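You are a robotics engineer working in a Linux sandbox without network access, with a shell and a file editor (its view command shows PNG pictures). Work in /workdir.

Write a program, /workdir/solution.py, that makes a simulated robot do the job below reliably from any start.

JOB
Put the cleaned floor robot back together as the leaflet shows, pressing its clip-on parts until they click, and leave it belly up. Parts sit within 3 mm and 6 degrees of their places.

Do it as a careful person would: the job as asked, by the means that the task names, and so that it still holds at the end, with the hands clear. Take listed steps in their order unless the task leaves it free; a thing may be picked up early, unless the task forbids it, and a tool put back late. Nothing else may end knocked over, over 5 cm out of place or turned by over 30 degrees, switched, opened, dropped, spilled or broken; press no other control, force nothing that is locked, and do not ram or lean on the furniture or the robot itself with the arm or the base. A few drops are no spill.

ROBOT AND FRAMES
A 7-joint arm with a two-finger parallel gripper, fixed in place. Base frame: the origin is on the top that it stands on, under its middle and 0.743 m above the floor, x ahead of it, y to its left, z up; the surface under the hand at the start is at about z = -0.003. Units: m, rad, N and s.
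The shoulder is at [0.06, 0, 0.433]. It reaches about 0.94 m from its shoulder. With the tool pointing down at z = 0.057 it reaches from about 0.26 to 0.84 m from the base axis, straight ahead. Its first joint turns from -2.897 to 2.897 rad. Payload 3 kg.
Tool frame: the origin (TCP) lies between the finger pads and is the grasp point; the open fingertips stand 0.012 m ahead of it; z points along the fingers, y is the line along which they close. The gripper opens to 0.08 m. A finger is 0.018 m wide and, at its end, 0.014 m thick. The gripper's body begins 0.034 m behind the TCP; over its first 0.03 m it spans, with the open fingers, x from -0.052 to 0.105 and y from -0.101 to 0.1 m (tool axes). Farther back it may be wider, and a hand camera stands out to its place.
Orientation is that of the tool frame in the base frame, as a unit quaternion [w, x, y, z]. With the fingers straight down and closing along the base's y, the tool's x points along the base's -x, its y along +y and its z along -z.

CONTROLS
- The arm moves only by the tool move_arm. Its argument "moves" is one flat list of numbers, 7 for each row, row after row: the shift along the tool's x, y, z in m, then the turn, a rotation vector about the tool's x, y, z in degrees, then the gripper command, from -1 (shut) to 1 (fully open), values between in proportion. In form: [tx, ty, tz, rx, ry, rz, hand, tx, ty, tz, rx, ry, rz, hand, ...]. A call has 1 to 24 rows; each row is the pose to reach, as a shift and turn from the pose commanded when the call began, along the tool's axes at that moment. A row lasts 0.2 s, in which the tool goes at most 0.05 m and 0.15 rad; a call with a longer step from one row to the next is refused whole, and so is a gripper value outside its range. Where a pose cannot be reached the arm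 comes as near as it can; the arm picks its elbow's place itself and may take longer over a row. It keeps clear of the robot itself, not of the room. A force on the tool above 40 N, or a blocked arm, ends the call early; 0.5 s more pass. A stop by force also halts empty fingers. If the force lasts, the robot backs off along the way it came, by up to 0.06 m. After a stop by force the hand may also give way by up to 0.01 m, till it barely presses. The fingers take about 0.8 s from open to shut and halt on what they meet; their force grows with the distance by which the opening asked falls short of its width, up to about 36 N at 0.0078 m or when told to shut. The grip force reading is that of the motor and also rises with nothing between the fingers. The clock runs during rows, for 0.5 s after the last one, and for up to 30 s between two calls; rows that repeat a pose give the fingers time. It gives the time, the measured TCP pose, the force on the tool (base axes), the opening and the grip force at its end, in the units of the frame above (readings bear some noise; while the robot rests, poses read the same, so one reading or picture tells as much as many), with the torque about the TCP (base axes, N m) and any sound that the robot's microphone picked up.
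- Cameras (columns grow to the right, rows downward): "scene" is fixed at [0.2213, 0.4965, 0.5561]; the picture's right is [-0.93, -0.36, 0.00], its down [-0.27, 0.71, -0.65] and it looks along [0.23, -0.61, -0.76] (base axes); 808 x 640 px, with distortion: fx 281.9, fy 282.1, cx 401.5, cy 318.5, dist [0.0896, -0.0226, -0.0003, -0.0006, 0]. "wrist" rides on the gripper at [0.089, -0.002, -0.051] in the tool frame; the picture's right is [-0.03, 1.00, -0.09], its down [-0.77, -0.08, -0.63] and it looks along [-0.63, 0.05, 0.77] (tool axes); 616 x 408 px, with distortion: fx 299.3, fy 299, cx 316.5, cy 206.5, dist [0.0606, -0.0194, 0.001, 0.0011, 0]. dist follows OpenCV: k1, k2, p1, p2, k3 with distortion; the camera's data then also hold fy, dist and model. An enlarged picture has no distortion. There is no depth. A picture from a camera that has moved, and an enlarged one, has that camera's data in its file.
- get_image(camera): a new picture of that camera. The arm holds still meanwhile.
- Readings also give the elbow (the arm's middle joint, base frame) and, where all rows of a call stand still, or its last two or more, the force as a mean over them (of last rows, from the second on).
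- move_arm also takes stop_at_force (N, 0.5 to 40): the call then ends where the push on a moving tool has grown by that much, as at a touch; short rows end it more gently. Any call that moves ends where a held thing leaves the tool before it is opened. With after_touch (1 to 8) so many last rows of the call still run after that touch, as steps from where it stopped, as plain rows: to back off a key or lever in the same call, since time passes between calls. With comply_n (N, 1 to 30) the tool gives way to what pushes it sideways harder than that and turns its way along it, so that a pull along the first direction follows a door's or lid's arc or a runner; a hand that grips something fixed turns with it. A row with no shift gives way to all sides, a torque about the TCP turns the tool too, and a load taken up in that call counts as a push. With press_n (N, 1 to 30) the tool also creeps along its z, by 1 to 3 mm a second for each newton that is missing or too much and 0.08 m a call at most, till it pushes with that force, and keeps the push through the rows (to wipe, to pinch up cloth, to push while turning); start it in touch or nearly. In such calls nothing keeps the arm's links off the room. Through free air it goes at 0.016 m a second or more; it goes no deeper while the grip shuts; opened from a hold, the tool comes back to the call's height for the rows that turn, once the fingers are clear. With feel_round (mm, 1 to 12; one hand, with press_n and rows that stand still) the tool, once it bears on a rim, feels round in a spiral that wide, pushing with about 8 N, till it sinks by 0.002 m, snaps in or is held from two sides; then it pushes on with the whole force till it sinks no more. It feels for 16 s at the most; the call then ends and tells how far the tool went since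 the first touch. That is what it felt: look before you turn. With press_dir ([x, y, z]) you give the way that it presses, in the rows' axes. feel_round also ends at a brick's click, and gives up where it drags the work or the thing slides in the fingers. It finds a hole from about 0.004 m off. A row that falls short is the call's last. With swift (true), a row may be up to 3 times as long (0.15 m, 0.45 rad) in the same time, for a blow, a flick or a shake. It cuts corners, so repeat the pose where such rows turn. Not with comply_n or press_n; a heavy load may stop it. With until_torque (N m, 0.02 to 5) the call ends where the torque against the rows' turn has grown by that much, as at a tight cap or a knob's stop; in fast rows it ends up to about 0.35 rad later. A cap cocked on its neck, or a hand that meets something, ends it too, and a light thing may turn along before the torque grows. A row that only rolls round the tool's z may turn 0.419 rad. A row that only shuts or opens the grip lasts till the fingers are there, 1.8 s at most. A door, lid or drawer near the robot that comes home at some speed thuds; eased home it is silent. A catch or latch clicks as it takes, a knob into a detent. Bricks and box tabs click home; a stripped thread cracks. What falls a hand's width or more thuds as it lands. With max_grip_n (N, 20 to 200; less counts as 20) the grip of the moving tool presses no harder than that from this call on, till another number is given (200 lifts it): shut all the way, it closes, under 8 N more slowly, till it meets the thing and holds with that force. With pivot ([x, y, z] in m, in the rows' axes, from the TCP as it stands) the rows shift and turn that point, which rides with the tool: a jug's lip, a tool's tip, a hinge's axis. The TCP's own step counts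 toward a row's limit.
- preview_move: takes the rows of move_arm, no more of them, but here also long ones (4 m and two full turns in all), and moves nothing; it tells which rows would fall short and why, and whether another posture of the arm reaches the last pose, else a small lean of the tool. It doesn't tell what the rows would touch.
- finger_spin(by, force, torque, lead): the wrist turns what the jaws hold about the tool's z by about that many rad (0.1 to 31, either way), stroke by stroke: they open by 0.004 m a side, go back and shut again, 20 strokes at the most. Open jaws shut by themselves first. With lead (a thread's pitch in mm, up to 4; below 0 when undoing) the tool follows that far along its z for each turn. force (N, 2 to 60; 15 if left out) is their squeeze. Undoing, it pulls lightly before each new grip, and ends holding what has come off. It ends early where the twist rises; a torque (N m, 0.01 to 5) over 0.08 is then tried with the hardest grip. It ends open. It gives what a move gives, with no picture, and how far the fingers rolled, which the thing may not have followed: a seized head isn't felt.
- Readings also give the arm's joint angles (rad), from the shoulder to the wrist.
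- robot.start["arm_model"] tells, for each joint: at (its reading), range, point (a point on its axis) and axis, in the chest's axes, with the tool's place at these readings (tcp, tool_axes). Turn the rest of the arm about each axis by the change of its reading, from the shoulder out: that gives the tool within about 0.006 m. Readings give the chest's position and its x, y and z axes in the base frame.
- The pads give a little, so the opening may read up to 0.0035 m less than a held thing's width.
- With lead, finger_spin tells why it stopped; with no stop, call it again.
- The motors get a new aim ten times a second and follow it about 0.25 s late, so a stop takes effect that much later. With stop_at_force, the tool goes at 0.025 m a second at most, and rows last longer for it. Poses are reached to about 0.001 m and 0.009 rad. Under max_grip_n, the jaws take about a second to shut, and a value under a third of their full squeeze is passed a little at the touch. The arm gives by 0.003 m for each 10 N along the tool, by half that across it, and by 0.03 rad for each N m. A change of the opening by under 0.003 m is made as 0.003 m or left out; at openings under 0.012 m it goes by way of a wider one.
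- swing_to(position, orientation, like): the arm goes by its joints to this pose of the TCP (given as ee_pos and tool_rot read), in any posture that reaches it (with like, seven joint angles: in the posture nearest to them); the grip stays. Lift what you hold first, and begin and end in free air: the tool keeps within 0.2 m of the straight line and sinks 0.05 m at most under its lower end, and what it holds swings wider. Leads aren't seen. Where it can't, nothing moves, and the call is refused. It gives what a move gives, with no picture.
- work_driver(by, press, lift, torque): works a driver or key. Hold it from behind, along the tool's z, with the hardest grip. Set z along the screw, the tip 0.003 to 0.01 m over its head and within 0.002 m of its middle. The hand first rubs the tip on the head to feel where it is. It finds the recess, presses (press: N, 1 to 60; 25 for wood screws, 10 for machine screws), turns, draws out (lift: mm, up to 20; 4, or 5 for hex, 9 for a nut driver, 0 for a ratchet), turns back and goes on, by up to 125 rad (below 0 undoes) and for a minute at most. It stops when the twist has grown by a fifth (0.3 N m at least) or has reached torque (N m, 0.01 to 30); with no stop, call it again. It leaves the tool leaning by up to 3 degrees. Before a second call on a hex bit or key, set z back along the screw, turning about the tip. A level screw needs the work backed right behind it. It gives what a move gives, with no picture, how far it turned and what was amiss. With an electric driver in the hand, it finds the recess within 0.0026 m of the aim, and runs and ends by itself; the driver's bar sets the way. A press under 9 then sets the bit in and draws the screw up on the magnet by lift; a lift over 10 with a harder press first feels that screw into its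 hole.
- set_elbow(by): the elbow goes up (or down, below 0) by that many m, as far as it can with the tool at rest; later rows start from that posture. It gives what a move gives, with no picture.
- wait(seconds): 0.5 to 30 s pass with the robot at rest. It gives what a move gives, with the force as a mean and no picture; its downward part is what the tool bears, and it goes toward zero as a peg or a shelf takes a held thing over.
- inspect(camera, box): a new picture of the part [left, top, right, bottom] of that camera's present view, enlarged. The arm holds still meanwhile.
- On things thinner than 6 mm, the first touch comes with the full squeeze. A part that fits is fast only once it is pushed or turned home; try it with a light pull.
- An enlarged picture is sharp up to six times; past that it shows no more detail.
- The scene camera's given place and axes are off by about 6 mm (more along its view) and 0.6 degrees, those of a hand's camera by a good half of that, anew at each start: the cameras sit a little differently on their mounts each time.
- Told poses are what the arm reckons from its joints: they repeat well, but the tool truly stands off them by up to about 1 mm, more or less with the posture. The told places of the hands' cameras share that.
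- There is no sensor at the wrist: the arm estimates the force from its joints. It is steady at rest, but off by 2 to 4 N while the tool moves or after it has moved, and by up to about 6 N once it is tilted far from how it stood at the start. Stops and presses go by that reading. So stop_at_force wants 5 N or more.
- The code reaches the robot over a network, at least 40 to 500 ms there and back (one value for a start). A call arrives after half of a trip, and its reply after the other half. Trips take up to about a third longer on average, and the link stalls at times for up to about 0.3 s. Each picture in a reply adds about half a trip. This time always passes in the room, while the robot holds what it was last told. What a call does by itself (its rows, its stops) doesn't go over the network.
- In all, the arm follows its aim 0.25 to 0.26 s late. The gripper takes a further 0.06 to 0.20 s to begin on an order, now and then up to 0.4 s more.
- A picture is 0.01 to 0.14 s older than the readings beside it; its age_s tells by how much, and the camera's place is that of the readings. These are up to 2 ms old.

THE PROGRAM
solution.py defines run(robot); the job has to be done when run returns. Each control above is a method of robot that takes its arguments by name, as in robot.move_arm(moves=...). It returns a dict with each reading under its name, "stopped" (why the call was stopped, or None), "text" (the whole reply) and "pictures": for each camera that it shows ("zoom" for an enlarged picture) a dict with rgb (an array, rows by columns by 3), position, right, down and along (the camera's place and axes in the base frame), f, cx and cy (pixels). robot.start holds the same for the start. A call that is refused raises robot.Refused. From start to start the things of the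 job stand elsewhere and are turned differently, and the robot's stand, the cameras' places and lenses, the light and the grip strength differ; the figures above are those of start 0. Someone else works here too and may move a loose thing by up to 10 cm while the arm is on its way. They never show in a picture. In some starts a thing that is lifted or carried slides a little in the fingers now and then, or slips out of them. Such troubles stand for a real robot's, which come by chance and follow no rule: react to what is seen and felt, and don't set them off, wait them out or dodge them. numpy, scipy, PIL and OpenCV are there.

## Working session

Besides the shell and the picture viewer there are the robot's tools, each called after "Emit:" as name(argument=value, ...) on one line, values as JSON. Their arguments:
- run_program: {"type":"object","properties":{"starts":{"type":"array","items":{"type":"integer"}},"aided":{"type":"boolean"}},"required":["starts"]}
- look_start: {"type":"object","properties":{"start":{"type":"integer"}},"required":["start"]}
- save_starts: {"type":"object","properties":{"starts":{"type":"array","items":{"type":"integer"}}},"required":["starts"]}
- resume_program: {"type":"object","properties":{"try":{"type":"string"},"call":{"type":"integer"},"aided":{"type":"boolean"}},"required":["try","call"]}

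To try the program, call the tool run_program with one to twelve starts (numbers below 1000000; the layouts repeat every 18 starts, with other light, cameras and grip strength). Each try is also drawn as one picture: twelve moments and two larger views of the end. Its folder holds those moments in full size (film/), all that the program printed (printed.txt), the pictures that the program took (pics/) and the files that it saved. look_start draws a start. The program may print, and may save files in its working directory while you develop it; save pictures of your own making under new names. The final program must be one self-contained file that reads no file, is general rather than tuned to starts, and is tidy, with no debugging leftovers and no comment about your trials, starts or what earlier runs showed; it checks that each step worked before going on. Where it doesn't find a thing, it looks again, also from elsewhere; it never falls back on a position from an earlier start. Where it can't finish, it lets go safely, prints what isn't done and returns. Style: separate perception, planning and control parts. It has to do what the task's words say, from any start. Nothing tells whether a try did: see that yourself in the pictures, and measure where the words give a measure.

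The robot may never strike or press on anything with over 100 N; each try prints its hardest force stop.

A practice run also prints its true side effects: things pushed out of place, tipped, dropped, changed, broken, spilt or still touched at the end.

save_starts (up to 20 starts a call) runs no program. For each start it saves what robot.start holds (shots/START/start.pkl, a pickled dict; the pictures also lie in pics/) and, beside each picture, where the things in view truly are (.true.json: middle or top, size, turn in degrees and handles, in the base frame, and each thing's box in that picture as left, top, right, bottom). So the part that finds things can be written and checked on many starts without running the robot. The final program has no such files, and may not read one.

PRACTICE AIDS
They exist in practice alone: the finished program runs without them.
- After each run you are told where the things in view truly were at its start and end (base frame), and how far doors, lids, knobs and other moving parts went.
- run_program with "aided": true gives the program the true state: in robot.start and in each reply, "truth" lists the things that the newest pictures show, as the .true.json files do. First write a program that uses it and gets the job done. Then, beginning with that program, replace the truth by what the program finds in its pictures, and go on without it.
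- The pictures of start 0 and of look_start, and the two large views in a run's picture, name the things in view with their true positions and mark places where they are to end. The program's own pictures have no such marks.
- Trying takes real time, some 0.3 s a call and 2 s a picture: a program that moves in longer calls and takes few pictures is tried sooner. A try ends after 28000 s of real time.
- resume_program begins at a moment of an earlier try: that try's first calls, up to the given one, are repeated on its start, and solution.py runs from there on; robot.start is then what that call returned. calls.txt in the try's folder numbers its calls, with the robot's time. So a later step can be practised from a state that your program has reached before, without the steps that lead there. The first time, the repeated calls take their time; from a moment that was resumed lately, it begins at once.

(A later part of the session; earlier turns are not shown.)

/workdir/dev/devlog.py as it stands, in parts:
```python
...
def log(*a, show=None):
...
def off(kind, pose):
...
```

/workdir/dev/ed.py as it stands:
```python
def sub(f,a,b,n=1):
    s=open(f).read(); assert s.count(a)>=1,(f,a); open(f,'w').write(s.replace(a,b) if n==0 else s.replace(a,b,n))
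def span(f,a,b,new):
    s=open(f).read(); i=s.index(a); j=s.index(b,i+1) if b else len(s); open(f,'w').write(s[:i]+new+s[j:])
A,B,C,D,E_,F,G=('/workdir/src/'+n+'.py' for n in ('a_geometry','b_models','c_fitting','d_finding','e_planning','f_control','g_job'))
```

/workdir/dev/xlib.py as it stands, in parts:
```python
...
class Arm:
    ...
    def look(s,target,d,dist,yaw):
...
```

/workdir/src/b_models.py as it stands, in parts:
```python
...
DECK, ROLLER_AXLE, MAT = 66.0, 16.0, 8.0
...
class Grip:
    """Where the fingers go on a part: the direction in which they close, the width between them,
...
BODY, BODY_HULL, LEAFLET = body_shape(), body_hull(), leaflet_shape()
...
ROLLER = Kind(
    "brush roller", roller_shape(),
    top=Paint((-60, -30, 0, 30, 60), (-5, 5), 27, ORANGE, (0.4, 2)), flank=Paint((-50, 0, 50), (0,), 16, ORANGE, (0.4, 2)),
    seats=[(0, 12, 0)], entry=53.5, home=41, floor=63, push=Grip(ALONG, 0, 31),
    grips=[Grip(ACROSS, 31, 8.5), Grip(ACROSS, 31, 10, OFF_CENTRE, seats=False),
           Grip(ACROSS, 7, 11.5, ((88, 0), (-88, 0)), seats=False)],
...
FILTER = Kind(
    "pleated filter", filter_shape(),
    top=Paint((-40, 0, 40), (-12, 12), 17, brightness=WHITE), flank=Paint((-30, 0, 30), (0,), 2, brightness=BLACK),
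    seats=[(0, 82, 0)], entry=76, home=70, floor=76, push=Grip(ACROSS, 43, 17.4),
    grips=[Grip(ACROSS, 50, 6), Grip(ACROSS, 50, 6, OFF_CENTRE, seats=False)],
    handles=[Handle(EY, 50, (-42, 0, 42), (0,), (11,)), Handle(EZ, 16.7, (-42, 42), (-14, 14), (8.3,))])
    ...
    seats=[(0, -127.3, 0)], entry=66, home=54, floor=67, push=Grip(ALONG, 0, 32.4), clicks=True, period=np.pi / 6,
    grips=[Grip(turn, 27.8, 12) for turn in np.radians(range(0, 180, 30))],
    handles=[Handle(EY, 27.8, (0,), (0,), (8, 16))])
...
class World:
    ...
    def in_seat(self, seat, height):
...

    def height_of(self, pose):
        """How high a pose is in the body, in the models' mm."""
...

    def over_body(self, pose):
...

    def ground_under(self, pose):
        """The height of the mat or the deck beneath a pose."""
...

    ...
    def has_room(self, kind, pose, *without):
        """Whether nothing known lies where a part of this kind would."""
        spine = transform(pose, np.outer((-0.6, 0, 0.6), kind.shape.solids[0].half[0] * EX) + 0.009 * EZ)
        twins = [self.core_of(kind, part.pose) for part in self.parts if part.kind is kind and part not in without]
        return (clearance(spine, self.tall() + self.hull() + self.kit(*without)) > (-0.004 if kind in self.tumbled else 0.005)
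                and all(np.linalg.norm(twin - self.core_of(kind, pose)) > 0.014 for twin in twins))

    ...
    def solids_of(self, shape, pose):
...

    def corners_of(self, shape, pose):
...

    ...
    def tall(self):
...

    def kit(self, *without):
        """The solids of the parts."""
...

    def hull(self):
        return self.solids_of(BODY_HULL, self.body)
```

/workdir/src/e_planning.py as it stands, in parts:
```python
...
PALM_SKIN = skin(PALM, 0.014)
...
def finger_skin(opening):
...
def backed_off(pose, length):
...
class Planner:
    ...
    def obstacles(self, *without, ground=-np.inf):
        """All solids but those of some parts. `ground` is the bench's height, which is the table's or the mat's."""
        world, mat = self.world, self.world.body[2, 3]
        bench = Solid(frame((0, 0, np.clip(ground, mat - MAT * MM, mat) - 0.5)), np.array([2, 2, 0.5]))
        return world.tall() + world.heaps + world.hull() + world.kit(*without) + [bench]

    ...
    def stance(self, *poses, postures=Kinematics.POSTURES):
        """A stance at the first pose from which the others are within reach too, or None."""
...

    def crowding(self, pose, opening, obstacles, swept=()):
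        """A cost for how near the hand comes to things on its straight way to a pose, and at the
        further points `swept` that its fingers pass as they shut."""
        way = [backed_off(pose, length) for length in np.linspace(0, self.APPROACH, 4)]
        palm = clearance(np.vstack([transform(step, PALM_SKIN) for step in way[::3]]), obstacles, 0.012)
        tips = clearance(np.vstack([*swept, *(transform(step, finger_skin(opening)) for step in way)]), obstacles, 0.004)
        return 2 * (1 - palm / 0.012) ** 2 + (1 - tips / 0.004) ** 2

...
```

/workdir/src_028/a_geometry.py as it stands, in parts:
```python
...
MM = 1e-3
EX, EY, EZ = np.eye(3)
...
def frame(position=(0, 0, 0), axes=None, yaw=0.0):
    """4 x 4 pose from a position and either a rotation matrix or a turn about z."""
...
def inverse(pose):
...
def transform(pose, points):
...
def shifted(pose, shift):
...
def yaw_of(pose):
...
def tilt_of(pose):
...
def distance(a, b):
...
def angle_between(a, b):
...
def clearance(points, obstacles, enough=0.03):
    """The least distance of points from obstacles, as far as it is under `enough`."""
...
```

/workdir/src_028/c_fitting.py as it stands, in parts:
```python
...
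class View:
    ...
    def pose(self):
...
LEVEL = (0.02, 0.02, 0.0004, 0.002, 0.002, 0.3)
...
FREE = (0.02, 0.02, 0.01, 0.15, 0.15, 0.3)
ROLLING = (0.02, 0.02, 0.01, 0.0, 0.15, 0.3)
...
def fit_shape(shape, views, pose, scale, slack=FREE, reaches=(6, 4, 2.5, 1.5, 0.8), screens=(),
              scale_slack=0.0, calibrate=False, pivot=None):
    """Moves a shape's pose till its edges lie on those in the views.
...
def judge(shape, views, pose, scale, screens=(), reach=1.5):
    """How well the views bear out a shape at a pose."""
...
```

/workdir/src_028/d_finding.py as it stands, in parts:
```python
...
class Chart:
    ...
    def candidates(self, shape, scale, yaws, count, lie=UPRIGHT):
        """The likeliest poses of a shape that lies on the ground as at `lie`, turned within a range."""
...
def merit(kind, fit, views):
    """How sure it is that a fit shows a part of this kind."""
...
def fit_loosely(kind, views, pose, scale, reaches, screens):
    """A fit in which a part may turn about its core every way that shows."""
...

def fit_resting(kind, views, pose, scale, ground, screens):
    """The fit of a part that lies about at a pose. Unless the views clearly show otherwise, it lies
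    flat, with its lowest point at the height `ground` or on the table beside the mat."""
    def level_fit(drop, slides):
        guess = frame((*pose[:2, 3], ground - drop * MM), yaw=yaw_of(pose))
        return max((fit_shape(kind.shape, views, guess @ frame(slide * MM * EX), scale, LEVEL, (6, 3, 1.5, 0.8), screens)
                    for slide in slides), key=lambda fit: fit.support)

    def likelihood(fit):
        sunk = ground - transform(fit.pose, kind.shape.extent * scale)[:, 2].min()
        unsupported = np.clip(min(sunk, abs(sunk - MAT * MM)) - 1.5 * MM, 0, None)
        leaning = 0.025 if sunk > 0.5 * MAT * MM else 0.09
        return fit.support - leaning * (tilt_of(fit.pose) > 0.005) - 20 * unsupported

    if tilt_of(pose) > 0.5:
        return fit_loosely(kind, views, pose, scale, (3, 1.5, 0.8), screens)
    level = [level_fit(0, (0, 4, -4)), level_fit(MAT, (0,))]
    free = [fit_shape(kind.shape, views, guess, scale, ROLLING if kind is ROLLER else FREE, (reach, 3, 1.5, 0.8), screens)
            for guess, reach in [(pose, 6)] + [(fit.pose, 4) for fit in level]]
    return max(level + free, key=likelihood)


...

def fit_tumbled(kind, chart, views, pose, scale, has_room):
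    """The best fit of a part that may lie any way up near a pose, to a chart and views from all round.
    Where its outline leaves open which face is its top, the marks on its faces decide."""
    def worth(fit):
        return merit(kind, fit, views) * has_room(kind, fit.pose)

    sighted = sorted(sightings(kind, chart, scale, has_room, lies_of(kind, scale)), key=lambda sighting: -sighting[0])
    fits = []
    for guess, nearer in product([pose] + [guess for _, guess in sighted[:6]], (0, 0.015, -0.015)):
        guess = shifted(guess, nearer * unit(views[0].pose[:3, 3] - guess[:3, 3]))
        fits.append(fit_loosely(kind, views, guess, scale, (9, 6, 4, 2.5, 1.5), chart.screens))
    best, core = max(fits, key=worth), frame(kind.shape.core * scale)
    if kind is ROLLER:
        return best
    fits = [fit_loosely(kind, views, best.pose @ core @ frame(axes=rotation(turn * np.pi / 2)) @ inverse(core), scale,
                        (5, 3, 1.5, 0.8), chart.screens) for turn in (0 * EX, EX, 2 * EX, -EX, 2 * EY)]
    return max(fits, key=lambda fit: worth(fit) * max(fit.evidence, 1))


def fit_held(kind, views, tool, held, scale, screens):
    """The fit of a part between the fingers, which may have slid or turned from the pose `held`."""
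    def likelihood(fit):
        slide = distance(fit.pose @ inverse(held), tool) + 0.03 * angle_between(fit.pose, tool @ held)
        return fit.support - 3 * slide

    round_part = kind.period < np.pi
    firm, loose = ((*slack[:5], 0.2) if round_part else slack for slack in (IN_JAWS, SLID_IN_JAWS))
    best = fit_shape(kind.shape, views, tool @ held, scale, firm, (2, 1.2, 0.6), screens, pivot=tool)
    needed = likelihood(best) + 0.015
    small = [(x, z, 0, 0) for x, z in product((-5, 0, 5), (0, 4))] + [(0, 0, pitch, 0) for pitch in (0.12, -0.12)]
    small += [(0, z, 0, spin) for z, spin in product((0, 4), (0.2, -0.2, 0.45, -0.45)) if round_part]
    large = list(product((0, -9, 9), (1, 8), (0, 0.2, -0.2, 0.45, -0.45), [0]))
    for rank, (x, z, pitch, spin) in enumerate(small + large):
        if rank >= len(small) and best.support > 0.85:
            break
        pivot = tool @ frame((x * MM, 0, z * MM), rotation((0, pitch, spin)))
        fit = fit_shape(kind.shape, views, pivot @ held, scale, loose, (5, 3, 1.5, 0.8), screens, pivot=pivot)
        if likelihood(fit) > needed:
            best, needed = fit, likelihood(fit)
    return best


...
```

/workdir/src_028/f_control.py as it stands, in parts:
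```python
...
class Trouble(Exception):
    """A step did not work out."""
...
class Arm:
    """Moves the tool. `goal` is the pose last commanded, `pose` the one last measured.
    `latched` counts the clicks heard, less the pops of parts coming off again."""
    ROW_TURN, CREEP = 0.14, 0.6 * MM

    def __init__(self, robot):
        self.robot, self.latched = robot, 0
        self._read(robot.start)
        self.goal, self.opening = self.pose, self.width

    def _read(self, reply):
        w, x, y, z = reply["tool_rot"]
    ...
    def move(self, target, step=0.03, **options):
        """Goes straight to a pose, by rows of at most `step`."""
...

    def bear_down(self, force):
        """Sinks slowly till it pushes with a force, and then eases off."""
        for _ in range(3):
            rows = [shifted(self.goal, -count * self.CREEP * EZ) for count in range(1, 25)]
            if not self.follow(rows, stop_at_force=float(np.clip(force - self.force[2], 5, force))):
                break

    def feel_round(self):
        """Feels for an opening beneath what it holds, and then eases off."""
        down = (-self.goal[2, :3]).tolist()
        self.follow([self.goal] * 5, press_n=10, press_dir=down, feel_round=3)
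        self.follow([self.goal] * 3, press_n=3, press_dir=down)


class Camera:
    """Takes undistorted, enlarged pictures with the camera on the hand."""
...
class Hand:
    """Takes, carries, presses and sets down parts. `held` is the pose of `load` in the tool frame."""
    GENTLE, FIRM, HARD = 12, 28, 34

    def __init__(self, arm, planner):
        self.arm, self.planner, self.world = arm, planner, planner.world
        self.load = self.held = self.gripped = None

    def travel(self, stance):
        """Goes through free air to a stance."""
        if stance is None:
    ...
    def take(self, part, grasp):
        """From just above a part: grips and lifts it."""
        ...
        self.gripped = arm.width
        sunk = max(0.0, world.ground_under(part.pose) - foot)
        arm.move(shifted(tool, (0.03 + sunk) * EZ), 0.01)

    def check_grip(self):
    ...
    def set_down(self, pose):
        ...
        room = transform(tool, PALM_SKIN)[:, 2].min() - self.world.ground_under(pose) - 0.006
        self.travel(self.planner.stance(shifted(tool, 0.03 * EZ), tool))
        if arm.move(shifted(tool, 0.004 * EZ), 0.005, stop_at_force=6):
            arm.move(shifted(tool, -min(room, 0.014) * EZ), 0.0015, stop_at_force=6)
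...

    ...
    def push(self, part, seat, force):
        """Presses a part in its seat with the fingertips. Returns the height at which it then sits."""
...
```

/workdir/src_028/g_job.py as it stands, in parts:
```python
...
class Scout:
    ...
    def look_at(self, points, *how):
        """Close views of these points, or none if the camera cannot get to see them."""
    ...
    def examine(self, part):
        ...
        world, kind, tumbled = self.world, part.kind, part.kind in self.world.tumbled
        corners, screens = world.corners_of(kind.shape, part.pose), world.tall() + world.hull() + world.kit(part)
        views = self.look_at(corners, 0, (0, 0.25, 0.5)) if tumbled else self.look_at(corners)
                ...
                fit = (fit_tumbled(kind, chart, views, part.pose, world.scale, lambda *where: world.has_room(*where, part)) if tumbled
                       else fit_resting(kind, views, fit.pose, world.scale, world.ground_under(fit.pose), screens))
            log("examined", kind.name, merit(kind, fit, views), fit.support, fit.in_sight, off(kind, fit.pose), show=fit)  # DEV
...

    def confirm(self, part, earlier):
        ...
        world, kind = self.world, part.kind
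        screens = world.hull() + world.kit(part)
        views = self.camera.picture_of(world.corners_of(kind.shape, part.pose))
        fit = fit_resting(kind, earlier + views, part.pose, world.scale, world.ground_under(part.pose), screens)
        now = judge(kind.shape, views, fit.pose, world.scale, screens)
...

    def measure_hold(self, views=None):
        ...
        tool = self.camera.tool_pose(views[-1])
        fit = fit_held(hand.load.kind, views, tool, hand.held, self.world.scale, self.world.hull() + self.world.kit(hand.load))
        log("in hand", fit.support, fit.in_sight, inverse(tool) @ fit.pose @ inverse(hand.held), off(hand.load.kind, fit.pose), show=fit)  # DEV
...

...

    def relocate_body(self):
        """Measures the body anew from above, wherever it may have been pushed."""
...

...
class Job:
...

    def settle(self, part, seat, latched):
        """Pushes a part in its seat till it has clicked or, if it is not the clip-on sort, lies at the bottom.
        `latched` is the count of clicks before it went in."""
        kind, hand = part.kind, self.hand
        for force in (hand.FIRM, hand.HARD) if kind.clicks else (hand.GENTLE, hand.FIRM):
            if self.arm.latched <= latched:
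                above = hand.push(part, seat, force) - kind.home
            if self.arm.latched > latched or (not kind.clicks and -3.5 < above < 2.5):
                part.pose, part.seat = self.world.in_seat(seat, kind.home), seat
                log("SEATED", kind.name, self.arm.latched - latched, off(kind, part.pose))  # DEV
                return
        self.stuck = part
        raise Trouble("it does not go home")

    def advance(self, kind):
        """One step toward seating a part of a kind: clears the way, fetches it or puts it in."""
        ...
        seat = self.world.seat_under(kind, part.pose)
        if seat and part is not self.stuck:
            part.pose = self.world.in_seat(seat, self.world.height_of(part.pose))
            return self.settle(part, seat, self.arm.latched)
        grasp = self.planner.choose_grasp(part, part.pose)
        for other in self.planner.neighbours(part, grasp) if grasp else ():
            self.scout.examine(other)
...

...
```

View /workdir/v.png

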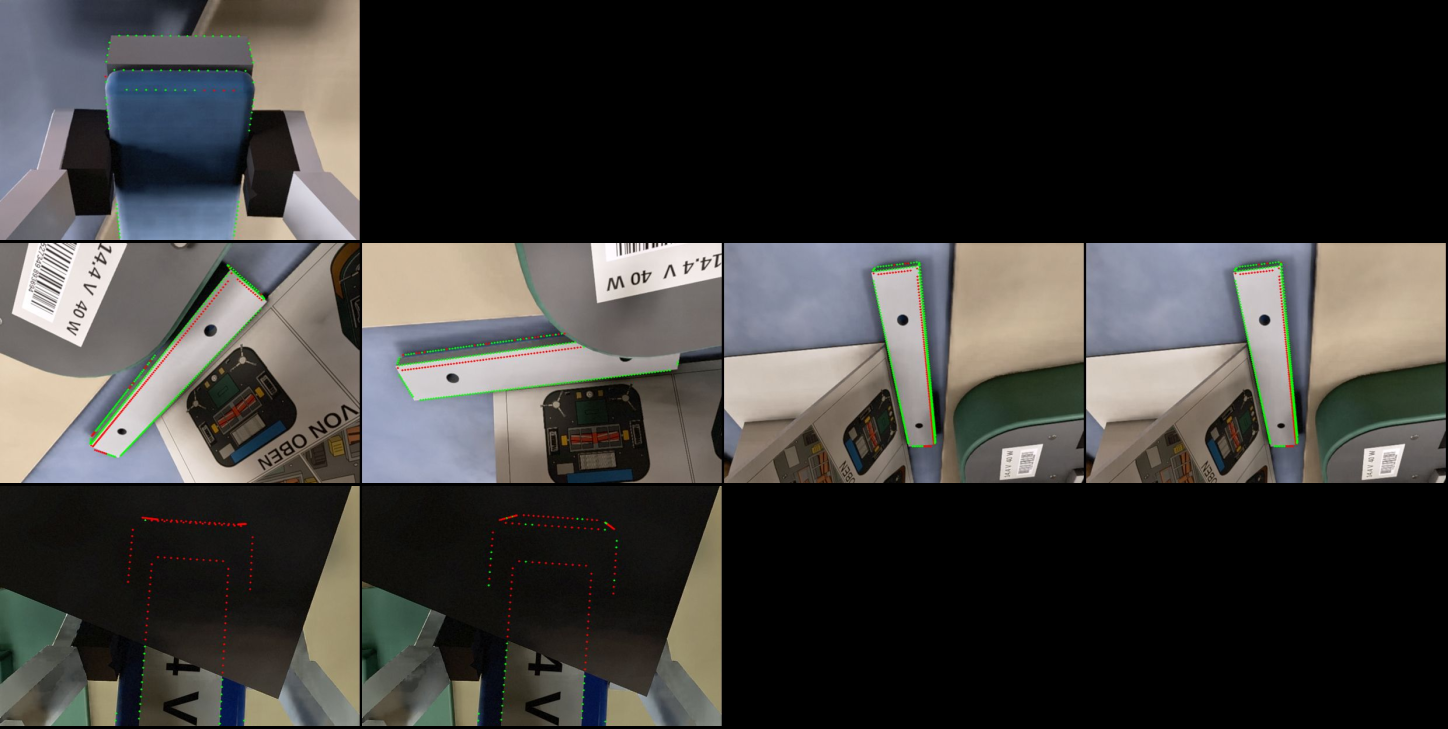

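```bash
cd /workdir && grep -h "press 2[29]" runs/021_start*/log.txt runs/020*/log.txt | awk '{print $4,$6,$7,$8}' | tr '\n' ';' | cut -c1-900; echo
cat > /tmp/e.py <<'EOF'
exec(open('dev/ed.py').read())
span(D,"def fit_resting(","def fit_tumbled(",'''def fit_level(kind, views, pose, scale, screens):
    """The fit of a part that lies flat. It is slid along its length too, where repeating marks mislead."""
    first = fit_shape(kind.shape, views, pose, scale, LEVEL, (6, 3, 1.5, 0.8), screens)
    slid = sorted((first.pose @ frame(slide * MM * EX) for slide in range(-25, 26, 2) if abs(slide) > 2),
                  key=lambda guess: judge(kind.shape, views, guess, scale, screens, 4).support)
    fits = [fit_shape(kind.shape, views, guess, scale, LEVEL, (2.5, 1.5, 0.8), screens) for guess in slid[-2:]]
    return max([first] + fits, key=lambda fit: fit.support - distance(fit.pose, first.pose))


def fit_resting(kind, views, pose, world, screens):
    """The fit of a part that lies about at a pose. Unless the views clearly show otherwise, it lies flat
    and, if it is not on the body, with its lowest point on the mat or on the table beside it."""
    scale, ground, on_body = world.scale, world.ground_under(pose), world.over_body(pose)

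    def likelihood(fit):
        sunk = ground - transform(fit.pose, kind.shape.extent * scale)[:, 2].min()
        unsupported = 0 if on_body else max(0, min(sunk, abs(sunk - MAT * MM)) - 1.5 * MM)
        leaning = 0.025 if on_body or sunk > 0.5 * MAT * MM else 0.09
        return fit.support - leaning * (tilt_of(fit.pose) > 0.005) - 20 * unsupported

    if tilt_of(pose) > 0.5:
        return fit_loosely(kind, views, pose, scale, (3, 1.5, 0.8), screens)
    level = [fit_level(kind, views, frame((*pose[:2, 3], height), yaw=yaw_of(pose)), scale, screens)
             for height in (ground, pose[2, 3] if on_body else ground - MAT * MM)]
    free = [fit_shape(kind.shape, views, guess, scale, ROLLING if kind is ROLLER else FREE, (reach, 3, 1.5, 0.8), screens)
            for guess, reach in [(pose, 6)] + [(fit.pose, 4) for fit in level]]
    return max(level + free, key=likelihood)


def fit_upright(kind, chart, pose, world):
    """The best fit of a part that lies the right way up, at or near a pose."""
    guesses = [pose] + chart.candidates(kind.shape, world.scale, (0, kind.period), 3)
    fits = [fit_resting(kind, chart.views, guess, world, chart.screens) for guess in guesses]
    return max(fits, key=lambda fit: merit(kind, fit, chart.views) - 2 * distance(fit.pose, pose))


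''')
sub(D,"worth(fit) * max(fit.evidence, 1))","worth(fit) * max(fit.evidence, 1) ** 0.3)")
sub(D,"""    small += [(0, z, 0, spin)""","""    small += [(x, 0, 0, 0) for x in (-14, -9, 9, 14) if kind is FILTER]
    small += [(0, z, 0, spin)""")
sub(G,"fit_resting(kind, views, fit.pose, world.scale, world.ground_under(fit.pose), screens))","fit_resting(kind, views, fit.pose, world, screens))")
sub(G,"fit_resting(kind, earlier + views, part.pose, world.scale, world.ground_under(part.pose), screens)","fit_resting(kind, earlier + views, part.pose, world, screens)")
sub(G,"        screens = world.hull() + world.kit(part)\n","        screens = world.around(part)\n")
sub(G,"world.tall() + world.hull() + world.kit(part)","world.around(part)")
sub(G,"self.world.hull() + self.world.kit(hand.load))","self.world.around(hand.load))")
sub(B,"clearance(spine, self.tall() + self.hull() + self.kit(*without))","clearance(spine, self.around(*without))")
sub(B,"""        return self.solids_of(BODY_HULL, self.body)
""","""        return self.solids_of(BODY_HULL, self.body)

    def around(self, *parts):
        \"\"\"The solids of all rigid things but these parts.\"\"\"
        return self.tall() + self.hull() + self.kit(*parts)
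""")
sub(E_,"return world.tall() + world.heaps + world.hull() + world.kit(*without) + [bench]","return world.around(*without) + world.heaps + [bench]")
# pressing
span(F,"    def bear_down(","    def feel_round(",'''    def bear_down(self, force):
        """Sinks slowly till something clicks or it pushes with a force, and then eases off.
        It yields to forces from the side, which would jam a part in its seat."""
        idle, latched = self.force, self.latched
        for _ in range(14):
            aside = np.clip(self.GIVE * (self.force - idle)[:2], -MM, MM)
            if not self.move(shifted(self.goal, (*aside, -3 * MM)), self.CREEP,
                             stop_at_force=float(np.clip(force - self.force[2], 5, force))):
                return
            log("  bears", self.force, (self.pose[:3, 3] - self.goal[:3, 3]) * 1e3)  # DEV
            if self.latched > latched or self.force[2] > force:
                break
        self.move(self.pose, 0.003)

''')
sub(F,"ROW_TURN, CREEP = 0.14, 0.6 * MM","ROW_TURN, CREEP, GIVE = 0.14, 0.7 * MM, 0.2 * MM")
sub(F,"GENTLE, FIRM, HARD = 12, 28, 34","GENTLE, FIRM, HARD = 12, 28, 36")
sub(B,"Grip(turn, 27.8, 12)","Grip(turn, 27.8, 14.8)")
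sub(F,"""        sunk = max(0.0, world.ground_under(part.pose) - foot)
        arm.move(shifted(tool, (0.03 + sunk) * EZ), 0.01)
""","""        arm.move(self.planner.lifted(tool, 0.03 + max(0.0, world.ground_under(part.pose) - foot), grasp.width), 0.01)
""")
sub(E_,"""    def crowding(self, pose""","""    def lifted(self, pose, height, opening):
        \"\"\"A pose higher up: straight above or, where something overhangs the hand, back along the tool.\"\"\"
        above = shifted(pose, height * EZ)
        hand = transform(above, np.vstack([PALM_SKIN, finger_skin(round(opening, 3))]))
        return above if clearance(hand, self.world.tall()) > 0.008 else backed_off(pose, height / max(-pose[2, 2], 0.7))

    def crowding(self, pose""")
sub(F,"""        self.travel(self.planner.stance(shifted(tool, 0.03 * EZ), tool))
""","""        if distance(arm.pose, tool) > 0.05 or angle_between(arm.pose, tool) > 0.2:
            self.travel(self.planner.stance(self.planner.lifted(tool, 0.03, arm.width), tool))
""")
# settle
span(G,"    def settle(","    def advance(",'''    def settle(self, part, seat, latched):
        """Pushes a part in its seat till it has clicked or, if it is not the clip-on sort, lies at the bottom.
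        `latched` is the count of clicks before it went in."""
        kind, hand, heights = part.kind, self.hand, [np.inf, np.inf]
        forces = [hand.FIRM] + [hand.HARD] * 5 if kind.clicks else [hand.GENTLE] + [hand.FIRM] * 2
        while not (self.arm.latched > latched or (not kind.clicks and -3.5 < heights[-1] < 2.5 and self.scout.shows_home(part, seat))):
            if not forces or heights[-1] > heights[-3:][0] - 1:
                self.stuck = part
                raise Trouble("it does not go home")
            heights.append(hand.push(part, seat, forces.pop(0)) - kind.home)
        part.pose, part.seat = self.world.in_seat(seat, kind.home), seat
        log("SEATED", kind.name, self.arm.latched - latched, off(kind, part.pose))  # DEV

''')
sub(G,"""        if seat and part is not self.stuck:
            part.pose = self.world.in_seat(seat, self.world.height_of(part.pose))
            return self.settle(part, seat, self.arm.latched)
""","""        if seat and part is not self.stuck:
            part.pose = self.world.in_seat(seat, self.world.height_of(part.pose))
            return self.settle(part, seat, self.arm.latched)
        self.stuck = None
""")
sub(G,"""    def relocate_body(self):""","""    def shows_home(self, part, seat):
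        \"\"\"Whether a part that lies low enough is in its seat. Only a shallow seat leaves doubt, and needs a look.\"\"\"
        world, kind = self.world, part.kind
        if kind.entry - kind.home > 10:
            return True
        home = world.in_seat(seat, kind.home)
        fit = fit_level(kind, self.look_at(world.corners_of(kind.shape, home), 0, (0, 0.25)), home, world.scale, world.around(part))
        log("home", fit.support, fit.in_sight, inverse(home) @ fit.pose, show=fit)  # DEV
        return fit.support > 0.7 and distance(fit.pose, home) < 0.003

    def relocate_body(self):""")
EOF
python3 /tmp/e.py; grep -n "heights\[-3" src/g_job.py
```

```text
22 [1.8 -1.7 22.3];29 [0.1 2.5 29.2];22 [-0.1 1.3 20.6];22 [-1.4 -1.9 21.9];29 [-2.3 1 28.2];22 [-1.1 1.4 11.7];29 [-6.4 2.2 27.6];22 [-2.2 0.5 11.6];29 [-7.9 -1.7 30.6];22 [-4.5 -2 22.9];29 [-4 -0.4 28.5];22 [-3.7 1 22.3];29 [-6.2 -0.5 30.9];22 [-3.3 0.4 22];29 [-5.7 1.3 30.7];22 [-6.7 0.3 20.1];29 [-9.1 1.1 28.6];22 [-6.8 0.8 21.6];29 [-9 1.9 27.7];22 [0.2 0 -1];29 [-0.8 1.3 0.2];22 [-4 0.9 22.8];29 [-5.7 0.8 28.3];22 [-6 3.5 22.2];22 [-7.9 2 22.9];22 [-8.1 3 21.5];22 [-0.5 0.2 0];22 [-2.5 -0.5 11.6];29 [-12.5 2.1 28.3];22 [-6.8 3 21.4];29 [-9.2 4.2 29.1];22 [-4.8 2.1 22];29 [-8.1 3.3 30.2];22 [-6.7 4.9 20.7];29 [-6.5 4.9 27.3];22 [-7.9 1.5 22.2];29 [-10.5 2.8 30.2];22 [-4.2 4.2 20.9];29 [-7.1 6.2 29.4];22 [-7.8 4.6 22.5];22 [-6.2 1.8 21.2];22 [-2.4 -3 19.3];22 [-1.3 -0.1 0.3];22 [-7 -8.5 22.3];29 [-8.6 -8.8 28.2];22 [-9.5 -8.1 20.9];22 [-1.4 -1.4 22.1];29 [-1.7 -1.7 30.2];22 [-7.5 -4.

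333:            if not forces or heights[-1] > heights[-3:][0] - 1:
```

```bash
cd /workdir && wc -l src/* && cat src/g_job.py
```

```text
   192 src/a_geometry.py
   495 src/b_models.py
   194 src/c_fitting.py
   277 src/d_finding.py
   442 src/e_planning.py
   268 src/f_control.py
   406 src/g_job.py
  2274 total
# ======================================================================================
# The job: looking around
# ======================================================================================

class Scout:
    """Takes the camera to where it sees things, and keeps the world up to date."""
    SURE, LIKELY, CONFIRMED, WORTH_A_LOOK = 0.85, 0.72, 0.62, 0.5

    def __init__(self, hand, camera):
        self.hand, self.camera = hand, camera
        self.arm, self.planner, self.world = hand.arm, hand.planner, hand.world
        self.veers = cycle((0, 1.5, 0.7, -1.5))

    def face(self, points, *how):
        """Takes the camera to a viewpoint of these points. False if there is none."""
        for stance in islice(self.planner.viewpoints(np.atleast_2d(points), *how), 4):
            with suppress(Trouble):
                self.hand.travel(stance)
                self.arm.set_jaws(FULL_OPENING)
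                return True
        return False

    def survey(self):
        world = self.world
        self.arm.move(shifted(self.arm.goal, 0.08 * EZ), 0.045)
        views = self.locate_body()
        self.locate_leaflet(views)
        self.calibrate()
        views += self.search(LEAFLET_ORDER)
        outlines = [world.footprint(part.kind.shape, part.pose) for part in world.parts]
        world.bench = cv2.convexHull(np.vstack(outlines + [world.footprint(BODY_HULL, world.body)]))
        chart = Chart(views, world.body, (0.75, 0.5), 4 * MM, world.tall() + world.hull())
        world.heaps = [heap for heap in find_heaps(chart)
                       if -0.25 < cv2.pointPolygonTest(world.bench, heap.pose[:2, 3].tolist(), True) < -0.02]
        log("surveyed", len(world.parts), len(world.heaps))  # DEV

    def locate_body(self):
        for azimuth in (0, -0.9, 0.9, -1.8, 1.8):
            middle = rotation(EZ * azimuth) @ (0.48, 0, 0)
            if self.face(middle, 0.62):
                views = self.camera.panorama()
                fit = find_body(views, middle)
                log("body", fit.support, fit.in_sight, fit.scale)  # DEV
                if fit.support > 0.7:
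                    self.world.body, self.world.scale = fit.pose, fit.scale
                    return views
        raise Trouble("the robot's body is nowhere to be seen")

    def locate_leaflet(self, views):
        world = self.world
        for aside in (0, -250, 250):
            target = world.in_body(aside, 280, 120)[:3, 3]
            if self.face(target, 0.52, yaw_of(world.body) + np.pi / 2 - self.planner.bearing(target), (0.5, 0.25, 0)):
                views = views + self.camera.panorama()
                sureness, pose = find_leaflet(views, world)
                log("leaflet", sureness, inverse(world.body) @ pose)  # DEV
                world.leaflet = [solid.placed(pose) for solid in LEAFLET.solids if sureness > 0.55]
                if sureness > 0.9:
                    return

    def calibrate(self):
        """Fits the body, the kit's scale and the camera's mount to views from far and near."""
        world, views = self.world, []
        deck = world.in_body(0, 0, DECK)
        edges = transform(world.body, BODY.samples[::10, :3] * world.scale)
        for aside, veer, slant, away in ((0, 0, 0, 0.46), (0.12, 0, 0, 0.3), (-0.12, 0, 0, 0.3), (0, -1.5, 0.4, 0.19),
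                                         (0, 0, 0.2, 0.19), (0, 1.5, 0.4, 0.19), (0, 3, 0.6, 0.19)):
            if self.face(transform(deck, (aside, 0, 0)), away, veer, (slant, 0.2, 0)):
                views += self.camera.picture_of(edges)
        fit = fit_shape(BODY, views, world.body, world.scale, (0.02, 0.02, 0.01, 0.003, 0.003, 0.1),
                        (12, 8, 5, 3, 2, 1.2, 0.8), scale_slack=0.03, calibrate=True)
        log("calibrated", fit.support, fit.scale, self.camera.mount, fit.pose, len(views))  # DEV
        if fit.support < 0.7:
            raise Trouble("the body does not look as it should")
        world.body, world.scale = fit.pose, fit.scale

    def search(self, kinds, near=None):
        """Looks for the missing parts of these kinds in widening rounds about a point, or else about the
        body's two sides. Doubtful sightings get a closer look. Returns the views taken from above."""
        world, seen, veer = self.world, [], next(self.veers)
        tumbled = bool(world.tumbled.intersection(kinds))
        spots = self.planner.spots_to_search(tumbled)
        middles = [world.in_body(x, -40, 0)[:3, 3] for x in (330, -330)] if near is None else [near]
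        for radius in (0.22, 1) if near is None else (0.1, 0.25, 2):
            doubtful = []
            while any(map(world.lacks, kinds)):
                wanted = spots[cdist(spots[:, :2], np.array(middles)[:, :2]).min(1) < radius]
                if not len(wanted):
                    break
                target = wanted[np.exp(-(cdist(wanted, wanted) / 0.15) ** 2).sum(1).argmax()]
                views = self.camera.panorama() if self.face(target, 0.4, veer, (0, 0.25, 0.5)) else []
                spots = spots[~covered(spots, target, 0.18 if tumbled else 0.25, views, world.tall() + world.hull())]
                for height in (-3, DECK + 6)[:1 + tumbled] if views else ():
                    ground = frame((*target[:2], world.in_body(0, 0, height)[2, 3]))
                    doubtful += self.spot(kinds, Chart(views, ground, (0.3, 0.3), screens=world.tall() + world.hull()))
                seen += views
            self.follow_up(doubtful)
        return seen

    def spot(self, kinds, chart):
        """Notes the missing parts that a chart clearly shows, and returns the doubtful sightings."""
        def may_lie(kind, pose):
            return chart.ground[2, 3] < world.ground_under(pose) + 0.02 and world.has_room(kind, pose)

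        world, doubtful = self.world, []
        for kind in sorted(filter(world.lacks, kinds), key=lambda kind: kind is DUST_BOX):
            lies = lies_of(kind, world.scale) if kind in world.tumbled else [UPRIGHT]
            for sureness, pose in sightings(kind, chart, world.scale, may_lie, lies):
                if sureness > self.SURE and kind not in world.tumbled and world.has_room(kind, pose):
                    log("spotted", kind.name, sureness, off(kind, pose))  # DEV
                    world.parts.append(Part(kind, pose))
                elif sureness > self.WORTH_A_LOOK:
                    doubtful.append((sureness, Part(kind, pose)))
                if not world.lacks(kind):
                    break
        return doubtful

    def follow_up(self, doubtful):
        """Examines the best few sightings of every kind that is still missing."""
        world, tried = self.world, []
        for _, part in sorted(doubtful, key=lambda sighting: -sighting[0]):
            core = world.core_of(part.kind, part.pose)
            same = [np.linalg.norm(core - other) for kind, other in tried if kind is part.kind]
            if world.lacks(part.kind) and len(same) < 4 and min(same, default=1) > 0.04 and world.has_room(part.kind, part.pose):
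                log("doubtful", part.kind.name, _, off(part.kind, part.pose))  # DEV
                tried.append((part.kind, core))
                world.parts.append(part)
                self.examine(part)

    def look_at(self, points, *how):
        """Close views of these points, or none if the camera cannot get to see them."""
        return self.camera.picture_of(points, 30) if self.face(points, 0.22, *how) else []

    def examine(self, part):
        """Measures a loose part from close by, and from all round if it may have tumbled or one look
        leaves doubt. Returns the views. Forgets the part if it is not there."""
        world, kind, tumbled = self.world, part.kind, part.kind in self.world.tumbled
        corners, screens = world.corners_of(kind.shape, part.pose), world.around(part)
        views = self.look_at(corners, 0, (0, 0.25, 0.5)) if tumbled else self.look_at(corners)
        if views:
            ground = frame((*world.core_of(kind, part.pose)[:2], world.foot_of(kind, part.pose)))
            chart = Chart(views, ground, (0.13, 0.13), 1.5 * MM, screens)
            fit = fit_upright(kind, chart, part.pose, world)
            if tumbled or self.WORTH_A_LOOK < merit(kind, fit, views) < self.LIKELY:
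                views = sum((self.look_at(corners, veer, (0.65, 0.4, 0.2)) for veer in (-1.6, 0, 1.6, 3.1)), views)
                fit = (fit_tumbled(kind, chart, views, part.pose, world.scale, lambda *where: world.has_room(*where, part)) if tumbled
                       else fit_resting(kind, views, fit.pose, world, screens))
            log("examined", kind.name, merit(kind, fit, views), fit.support, fit.in_sight, off(kind, fit.pose), show=fit)  # DEV
            if merit(kind, fit, views) > self.CONFIRMED:
                backwards = kind is ROLLER and chevron_side(fit.pose, world.scale, chart.views) < 0
                part.pose = fit.pose @ frame(yaw=np.pi * backwards)
                return views
        world.parts.remove(part)
        return None

    def confirm(self, part, earlier):
        """Checks that a part is still where it was in earlier views, and refines its pose."""
        world, kind = self.world, part.kind
        screens = world.around(part)
        views = self.camera.picture_of(world.corners_of(kind.shape, part.pose))
        fit = fit_resting(kind, earlier + views, part.pose, world, screens)
        now = judge(kind.shape, views, fit.pose, world.scale, screens)
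        log("confirm", fit.support, now.support, now.in_sight, off(kind, fit.pose), show=fit)  # DEV
        if now.matches and now.support < 0.55:
            raise Trouble("it has moved")
        part.pose = fit.pose

    def measure_hold(self, views=None):
        """Measures how the load lies in the fingers."""
        hand, shape = self.hand, self.hand.load.kind.shape
        views = views or self.camera.picture_of(self.world.corners_of(shape, self.arm.pose @ hand.held), 25)
        hand.check_grip()
        tool = self.camera.tool_pose(views[-1])
        fit = fit_held(hand.load.kind, views, tool, hand.held, self.world.scale, self.world.around(hand.load))
        log("in hand", fit.support, fit.in_sight, inverse(tool) @ fit.pose @ inverse(hand.held), off(hand.load.kind, fit.pose), show=fit)  # DEV
        if fit.support < max(0.55, 0.88 - 0.1 * len(hand.load.mishaps)):
            self.arm.follow([self.arm.goal])
            hand.check_grip()
            raise Trouble("it lies askew in the fingers")
        hand.held = inverse(tool) @ fit.pose

    def sight(self, seat):
        """Measures the load and the body in the same pictures."""
        world, hand, shape = self.world, self.hand, self.hand.load.kind.shape
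        rim = world.in_seat(seat, DECK)
        views = self.camera.picture_of(np.vstack([world.corners_of(shape, pose) for pose in (self.arm.pose @ hand.held, rim)]), 90)
        self.measure_hold(views)
        screens = world.kit(hand.load) + world.solids_of(shape, self.arm.pose @ hand.held)
        fit = fit_shape(BODY, views, world.body, world.scale, UNMOVED, (3, 1.5, 0.8), screens, pivot=rim)
        log("body", fit.support, fit.in_sight, inverse(world.body) @ fit.pose, len(views), show=fit)  # DEV
        if fit.support < 0.65:
            raise Trouble("the body has moved")
        world.move_body(fit.pose)

    def shows_home(self, part, seat):
        """Whether a part that lies low enough is in its seat. Only a shallow seat leaves doubt, and needs a look."""
        world, kind = self.world, part.kind
        if kind.entry - kind.home > 10:
            return True
        home = world.in_seat(seat, kind.home)
        fit = fit_level(kind, self.look_at(world.corners_of(kind.shape, home), 0, (0, 0.25)), home, world.scale, world.around(part))
        log("home", fit.support, fit.in_sight, inverse(home) @ fit.pose, show=fit)  # DEV
        return fit.support > 0.7 and distance(fit.pose, home) < 0.003

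    def relocate_body(self):
        """Measures the body anew from above, wherever it may have been pushed."""
        world, views = self.world, []
        edges = transform(world.body, BODY.samples[::10, :3] * world.scale)
        for aside in (-70, 70):
            if self.face(world.in_body(aside, 0, DECK)[:3, 3], 0.36, 0, (0, 0.25)):
                views += self.camera.picture_of(edges, 40)
        guesses = Chart(views, world.body, (0.3, 0.3)).candidates(BODY, world.scale, (-0.6, 0.6), 2)
        seated = world.kit(*(part for part in world.parts if not part.seat))
        fits = [fit_shape(BODY, views, guess, world.scale, (0.02, 0.02, *UNMOVED[2:5], 0.1), (6, 4, 2, 1),
                          [solid.placed(guess @ inverse(world.body)) for solid in seated]) for guess in [world.body] + guesses]
        fit = max(fits, key=lambda fit: fit.support)
        log("relocated", fit.support, inverse(world.body) @ fit.pose, show=fit)  # DEV
        if fit.support > 0.65:
            world.move_body(fit.pose)
        return views

    def review(self):
        """Looks the body over, and forgets every part whose seat is in plain view and does not show it."""
        world, views = self.world, self.relocate_body()
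        for part in list(world.parts):
            fit = judge(part.kind.shape, views, part.pose, world.scale, world.hull() + world.kit(part), 2.5)
            log("review", part.kind.name, fit.support, fit.in_sight, off(part.kind, part.pose))  # DEV
            if fit.in_sight > 0.6 and fit.support < 0.35:
                world.parts.remove(part)


# ======================================================================================
# The job: assembly
# ======================================================================================

class Job:
    ATTEMPTS = 14

    def __init__(self, robot):
        self.world, self.arm = World(), Arm(robot)
        self.camera = Camera(robot, self.arm)
        self.planner = Planner(robot.start, self.world, self.camera.in_tool)
        self.hand = Hand(self.arm, self.planner)
        self.scout = Scout(self.hand, self.camera)
        self.lost_at = self.stuck = None

    def find(self, kind):
        """A loose part of a kind, freshly measured, with the views of it."""
        for _ in range(4):
            if self.world.lacks(kind):
                self.scout.search([kind], self.lost_at)
            if self.world.lacks(kind):
                self.world.tumbled.add(kind)
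            for part in self.world.loose(kind)[:1]:
                self.lost_at = part.pose[:3, 3]
                views = self.scout.examine(part)
                if views:
                    return part, views
        raise Lost(f"the {kind.name} is nowhere to be seen")

    def pick(self, part, grasp, views):
        tool = part.pose @ grasp.entry
        part.mishaps.append(grasp)
        log("grasp", part.kind.name, grasp.cost, grasp.crowding, grasp.seats, grasp.width, grasp.opening)  # DEV
        self.hand.travel(self.planner.stance(backed_off(tool, self.planner.APPROACH), tool))
        self.scout.confirm(part, views)
        self.hand.take(part, grasp)
        self.scout.measure_hold()

    def resting_place(self, part, grasp, away_from):
        """A pose on the bench, on a bare spot if there is one, from which a part is easy to take."""
        half = np.abs(self.world.corners_of(part.kind.shape, np.eye(4))[:, :2]).max(0) + 0.006
        views, spare = [], None
        for pose in self.planner.free_places(part, away_from):
            bare = is_bare(views, pose, half)
            if (bare or (bare is None and len(views) < 5)) and self.planner.allows_regrasp(part, grasp, pose):
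                spare = pose if spare is None else spare
                if bare is None and self.scout.face(pose[:3, 3], 0.36, 0, (0, 0.25)):
                    views.append(self.camera.shoot((0, 0, *self.camera.size)))
                if is_bare(views, pose, half):
                    return pose
        if spare is None:
            raise Trouble("there is no place to take it anew")
        return spare

    def shift(self, part, grasp, views, away_from=None):
        """Moves a part to a handier place."""
        if grasp is None:
            raise Trouble("no grasp reaches it")
        place = self.resting_place(part, grasp, away_from)
        log("rest", place)  # DEV
        self.pick(part, grasp, views)
        self.hand.set_down(place @ grasp.rest)
        part.mishaps.clear()

    def goes_in(self, part, seat):
        """Brings the held part over a seat and lowers it. If it does not go in, lifts it again."""
        world, hand, arm, kind, held = self.world, self.hand, self.arm, part.kind, self.hand.held
        hand.travel(self.planner.stance(*(hand.tool_for(world.in_seat(seat, z)) for z in (kind.entry + HOVER, kind.home))))
        self.scout.sight(seat)
        if angle_between(held, hand.held) > 0.1:
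            return False
        entered, smoothly = hand.lower_into(seat)
        if entered and (kind.spins or not smoothly):
            self.scout.measure_hold()
            if kind.spins:
                hand.twist_to(seat)
            entered = world.seat_under(kind, arm.pose @ hand.held) is not None
        if not entered:
            arm.move(shifted(arm.goal, HOVER * MM * EZ), 0.01)
        return entered

    def insert(self, part):
        """Brings the held part into its seat and presses it home."""
        world, hand, arm, latched = self.world, self.hand, self.arm, self.arm.latched
        for _ in range(3):
            seat = self.planner.choose_seat(part, inverse(hand.held))
            if seat is None:
                raise Trouble("its seat is out of reach in this grasp")
            if self.goes_in(part, seat):
                part.pose = world.in_seat(seat, world.height_of(arm.pose @ hand.held))
                log("release at", world.height_of(part.pose), arm.latched - latched)  # DEV
                hand.release(0.03)
                return self.settle(part, seat, latched)
        raise Trouble("it does not go in")

    def settle(self, part, seat, latched):
        """Pushes a part in its seat till it has clicked or, if it is not the clip-on sort, lies at the bottom.
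        `latched` is the count of clicks before it went in."""
        kind, hand, heights = part.kind, self.hand, [np.inf, np.inf]
        forces = [hand.FIRM] + [hand.HARD] * 5 if kind.clicks else [hand.GENTLE] + [hand.FIRM] * 2
        while not (self.arm.latched > latched or (not kind.clicks and -3.5 < heights[-1] < 2.5 and self.scout.shows_home(part, seat))):
            if not forces or heights[-1] > heights[-3:][0] - 1:
                self.stuck = part
                raise Trouble("it does not go home")
            heights.append(hand.push(part, seat, forces.pop(0)) - kind.home)
        part.pose, part.seat = self.world.in_seat(seat, kind.home), seat
        log("SEATED", kind.name, self.arm.latched - latched, off(kind, part.pose))  # DEV

    def advance(self, kind):
        """One step toward seating a part of a kind: clears the way, fetches it or puts it in."""
        part, views = self.find(kind)
        seat = self.world.seat_under(kind, part.pose)
        if seat and part is not self.stuck:
            part.pose = self.world.in_seat(seat, self.world.height_of(part.pose))
            return self.settle(part, seat, self.arm.latched)
        self.stuck = None
        grasp = self.planner.choose_grasp(part, part.pose)
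        for other in self.planner.neighbours(part, grasp) if grasp else ():
            self.scout.examine(other)
            grasp = self.planner.choose_grasp(part, part.pose)
        blocker = self.planner.blocker(part, grasp)
        if blocker:
            views = self.scout.examine(blocker)
            if views:
                self.shift(blocker, self.planner.choose_grasp(blocker, blocker.pose), views, part)
        elif grasp and grasp.seats:
            self.pick(part, grasp, views)
            self.insert(part)
        else:
            self.shift(part, grasp, views)

    def recover(self, trouble):
        """Puts back what is still held, gets clear and checks where the body is."""
        hand, arm = self.hand, self.arm
        if hand.load and not isinstance(trouble, Dropped):
            with suppress(Trouble):
                hand.set_down(hand.load.pose)
        if hand.load:
            self.world.parts.remove(hand.load)
            self.world.tumbled.add(hand.load.kind)
            self.lost_at = arm.pose[:3, 3]
        with suppress(Trouble):
            hand.release(0.03)
            self.scout.relocate_body()

    def assemble(self):
        for kind in LEAFLET_ORDER:
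            attempts = 0
            while self.world.free_seats(kind):
                checkpoint(self)  # DEV
                attempts += 1
                if attempts > self.ATTEMPTS * len(kind.seats):
                    raise Lost(f"the {kind.name} cannot be fitted")
                try:
                    self.advance(kind)
                except (Trouble, self.arm.robot.Refused) as trouble:
                    log("TROUBLE", kind.name, trouble)  # DEV
                    print(f"{kind.name}: {trouble}")
                    self.recover(trouble)

    def run(self):
        try:
            self.scout.survey()
            self.assemble()
            self.scout.review()
            self.assemble()
        except (Lost, Trouble, self.arm.robot.Refused) as trouble:
            log("GAVE UP", trouble)  # DEV
            print(f"Stopped: {trouble}.")
        missing = [kind.name for kind in LEAFLET_ORDER if self.world.free_seats(kind)]
        print("Not fitted: " + ", ".join(missing) if missing else "All parts are home.")


def run(robot):
    Job(robot).run()
```

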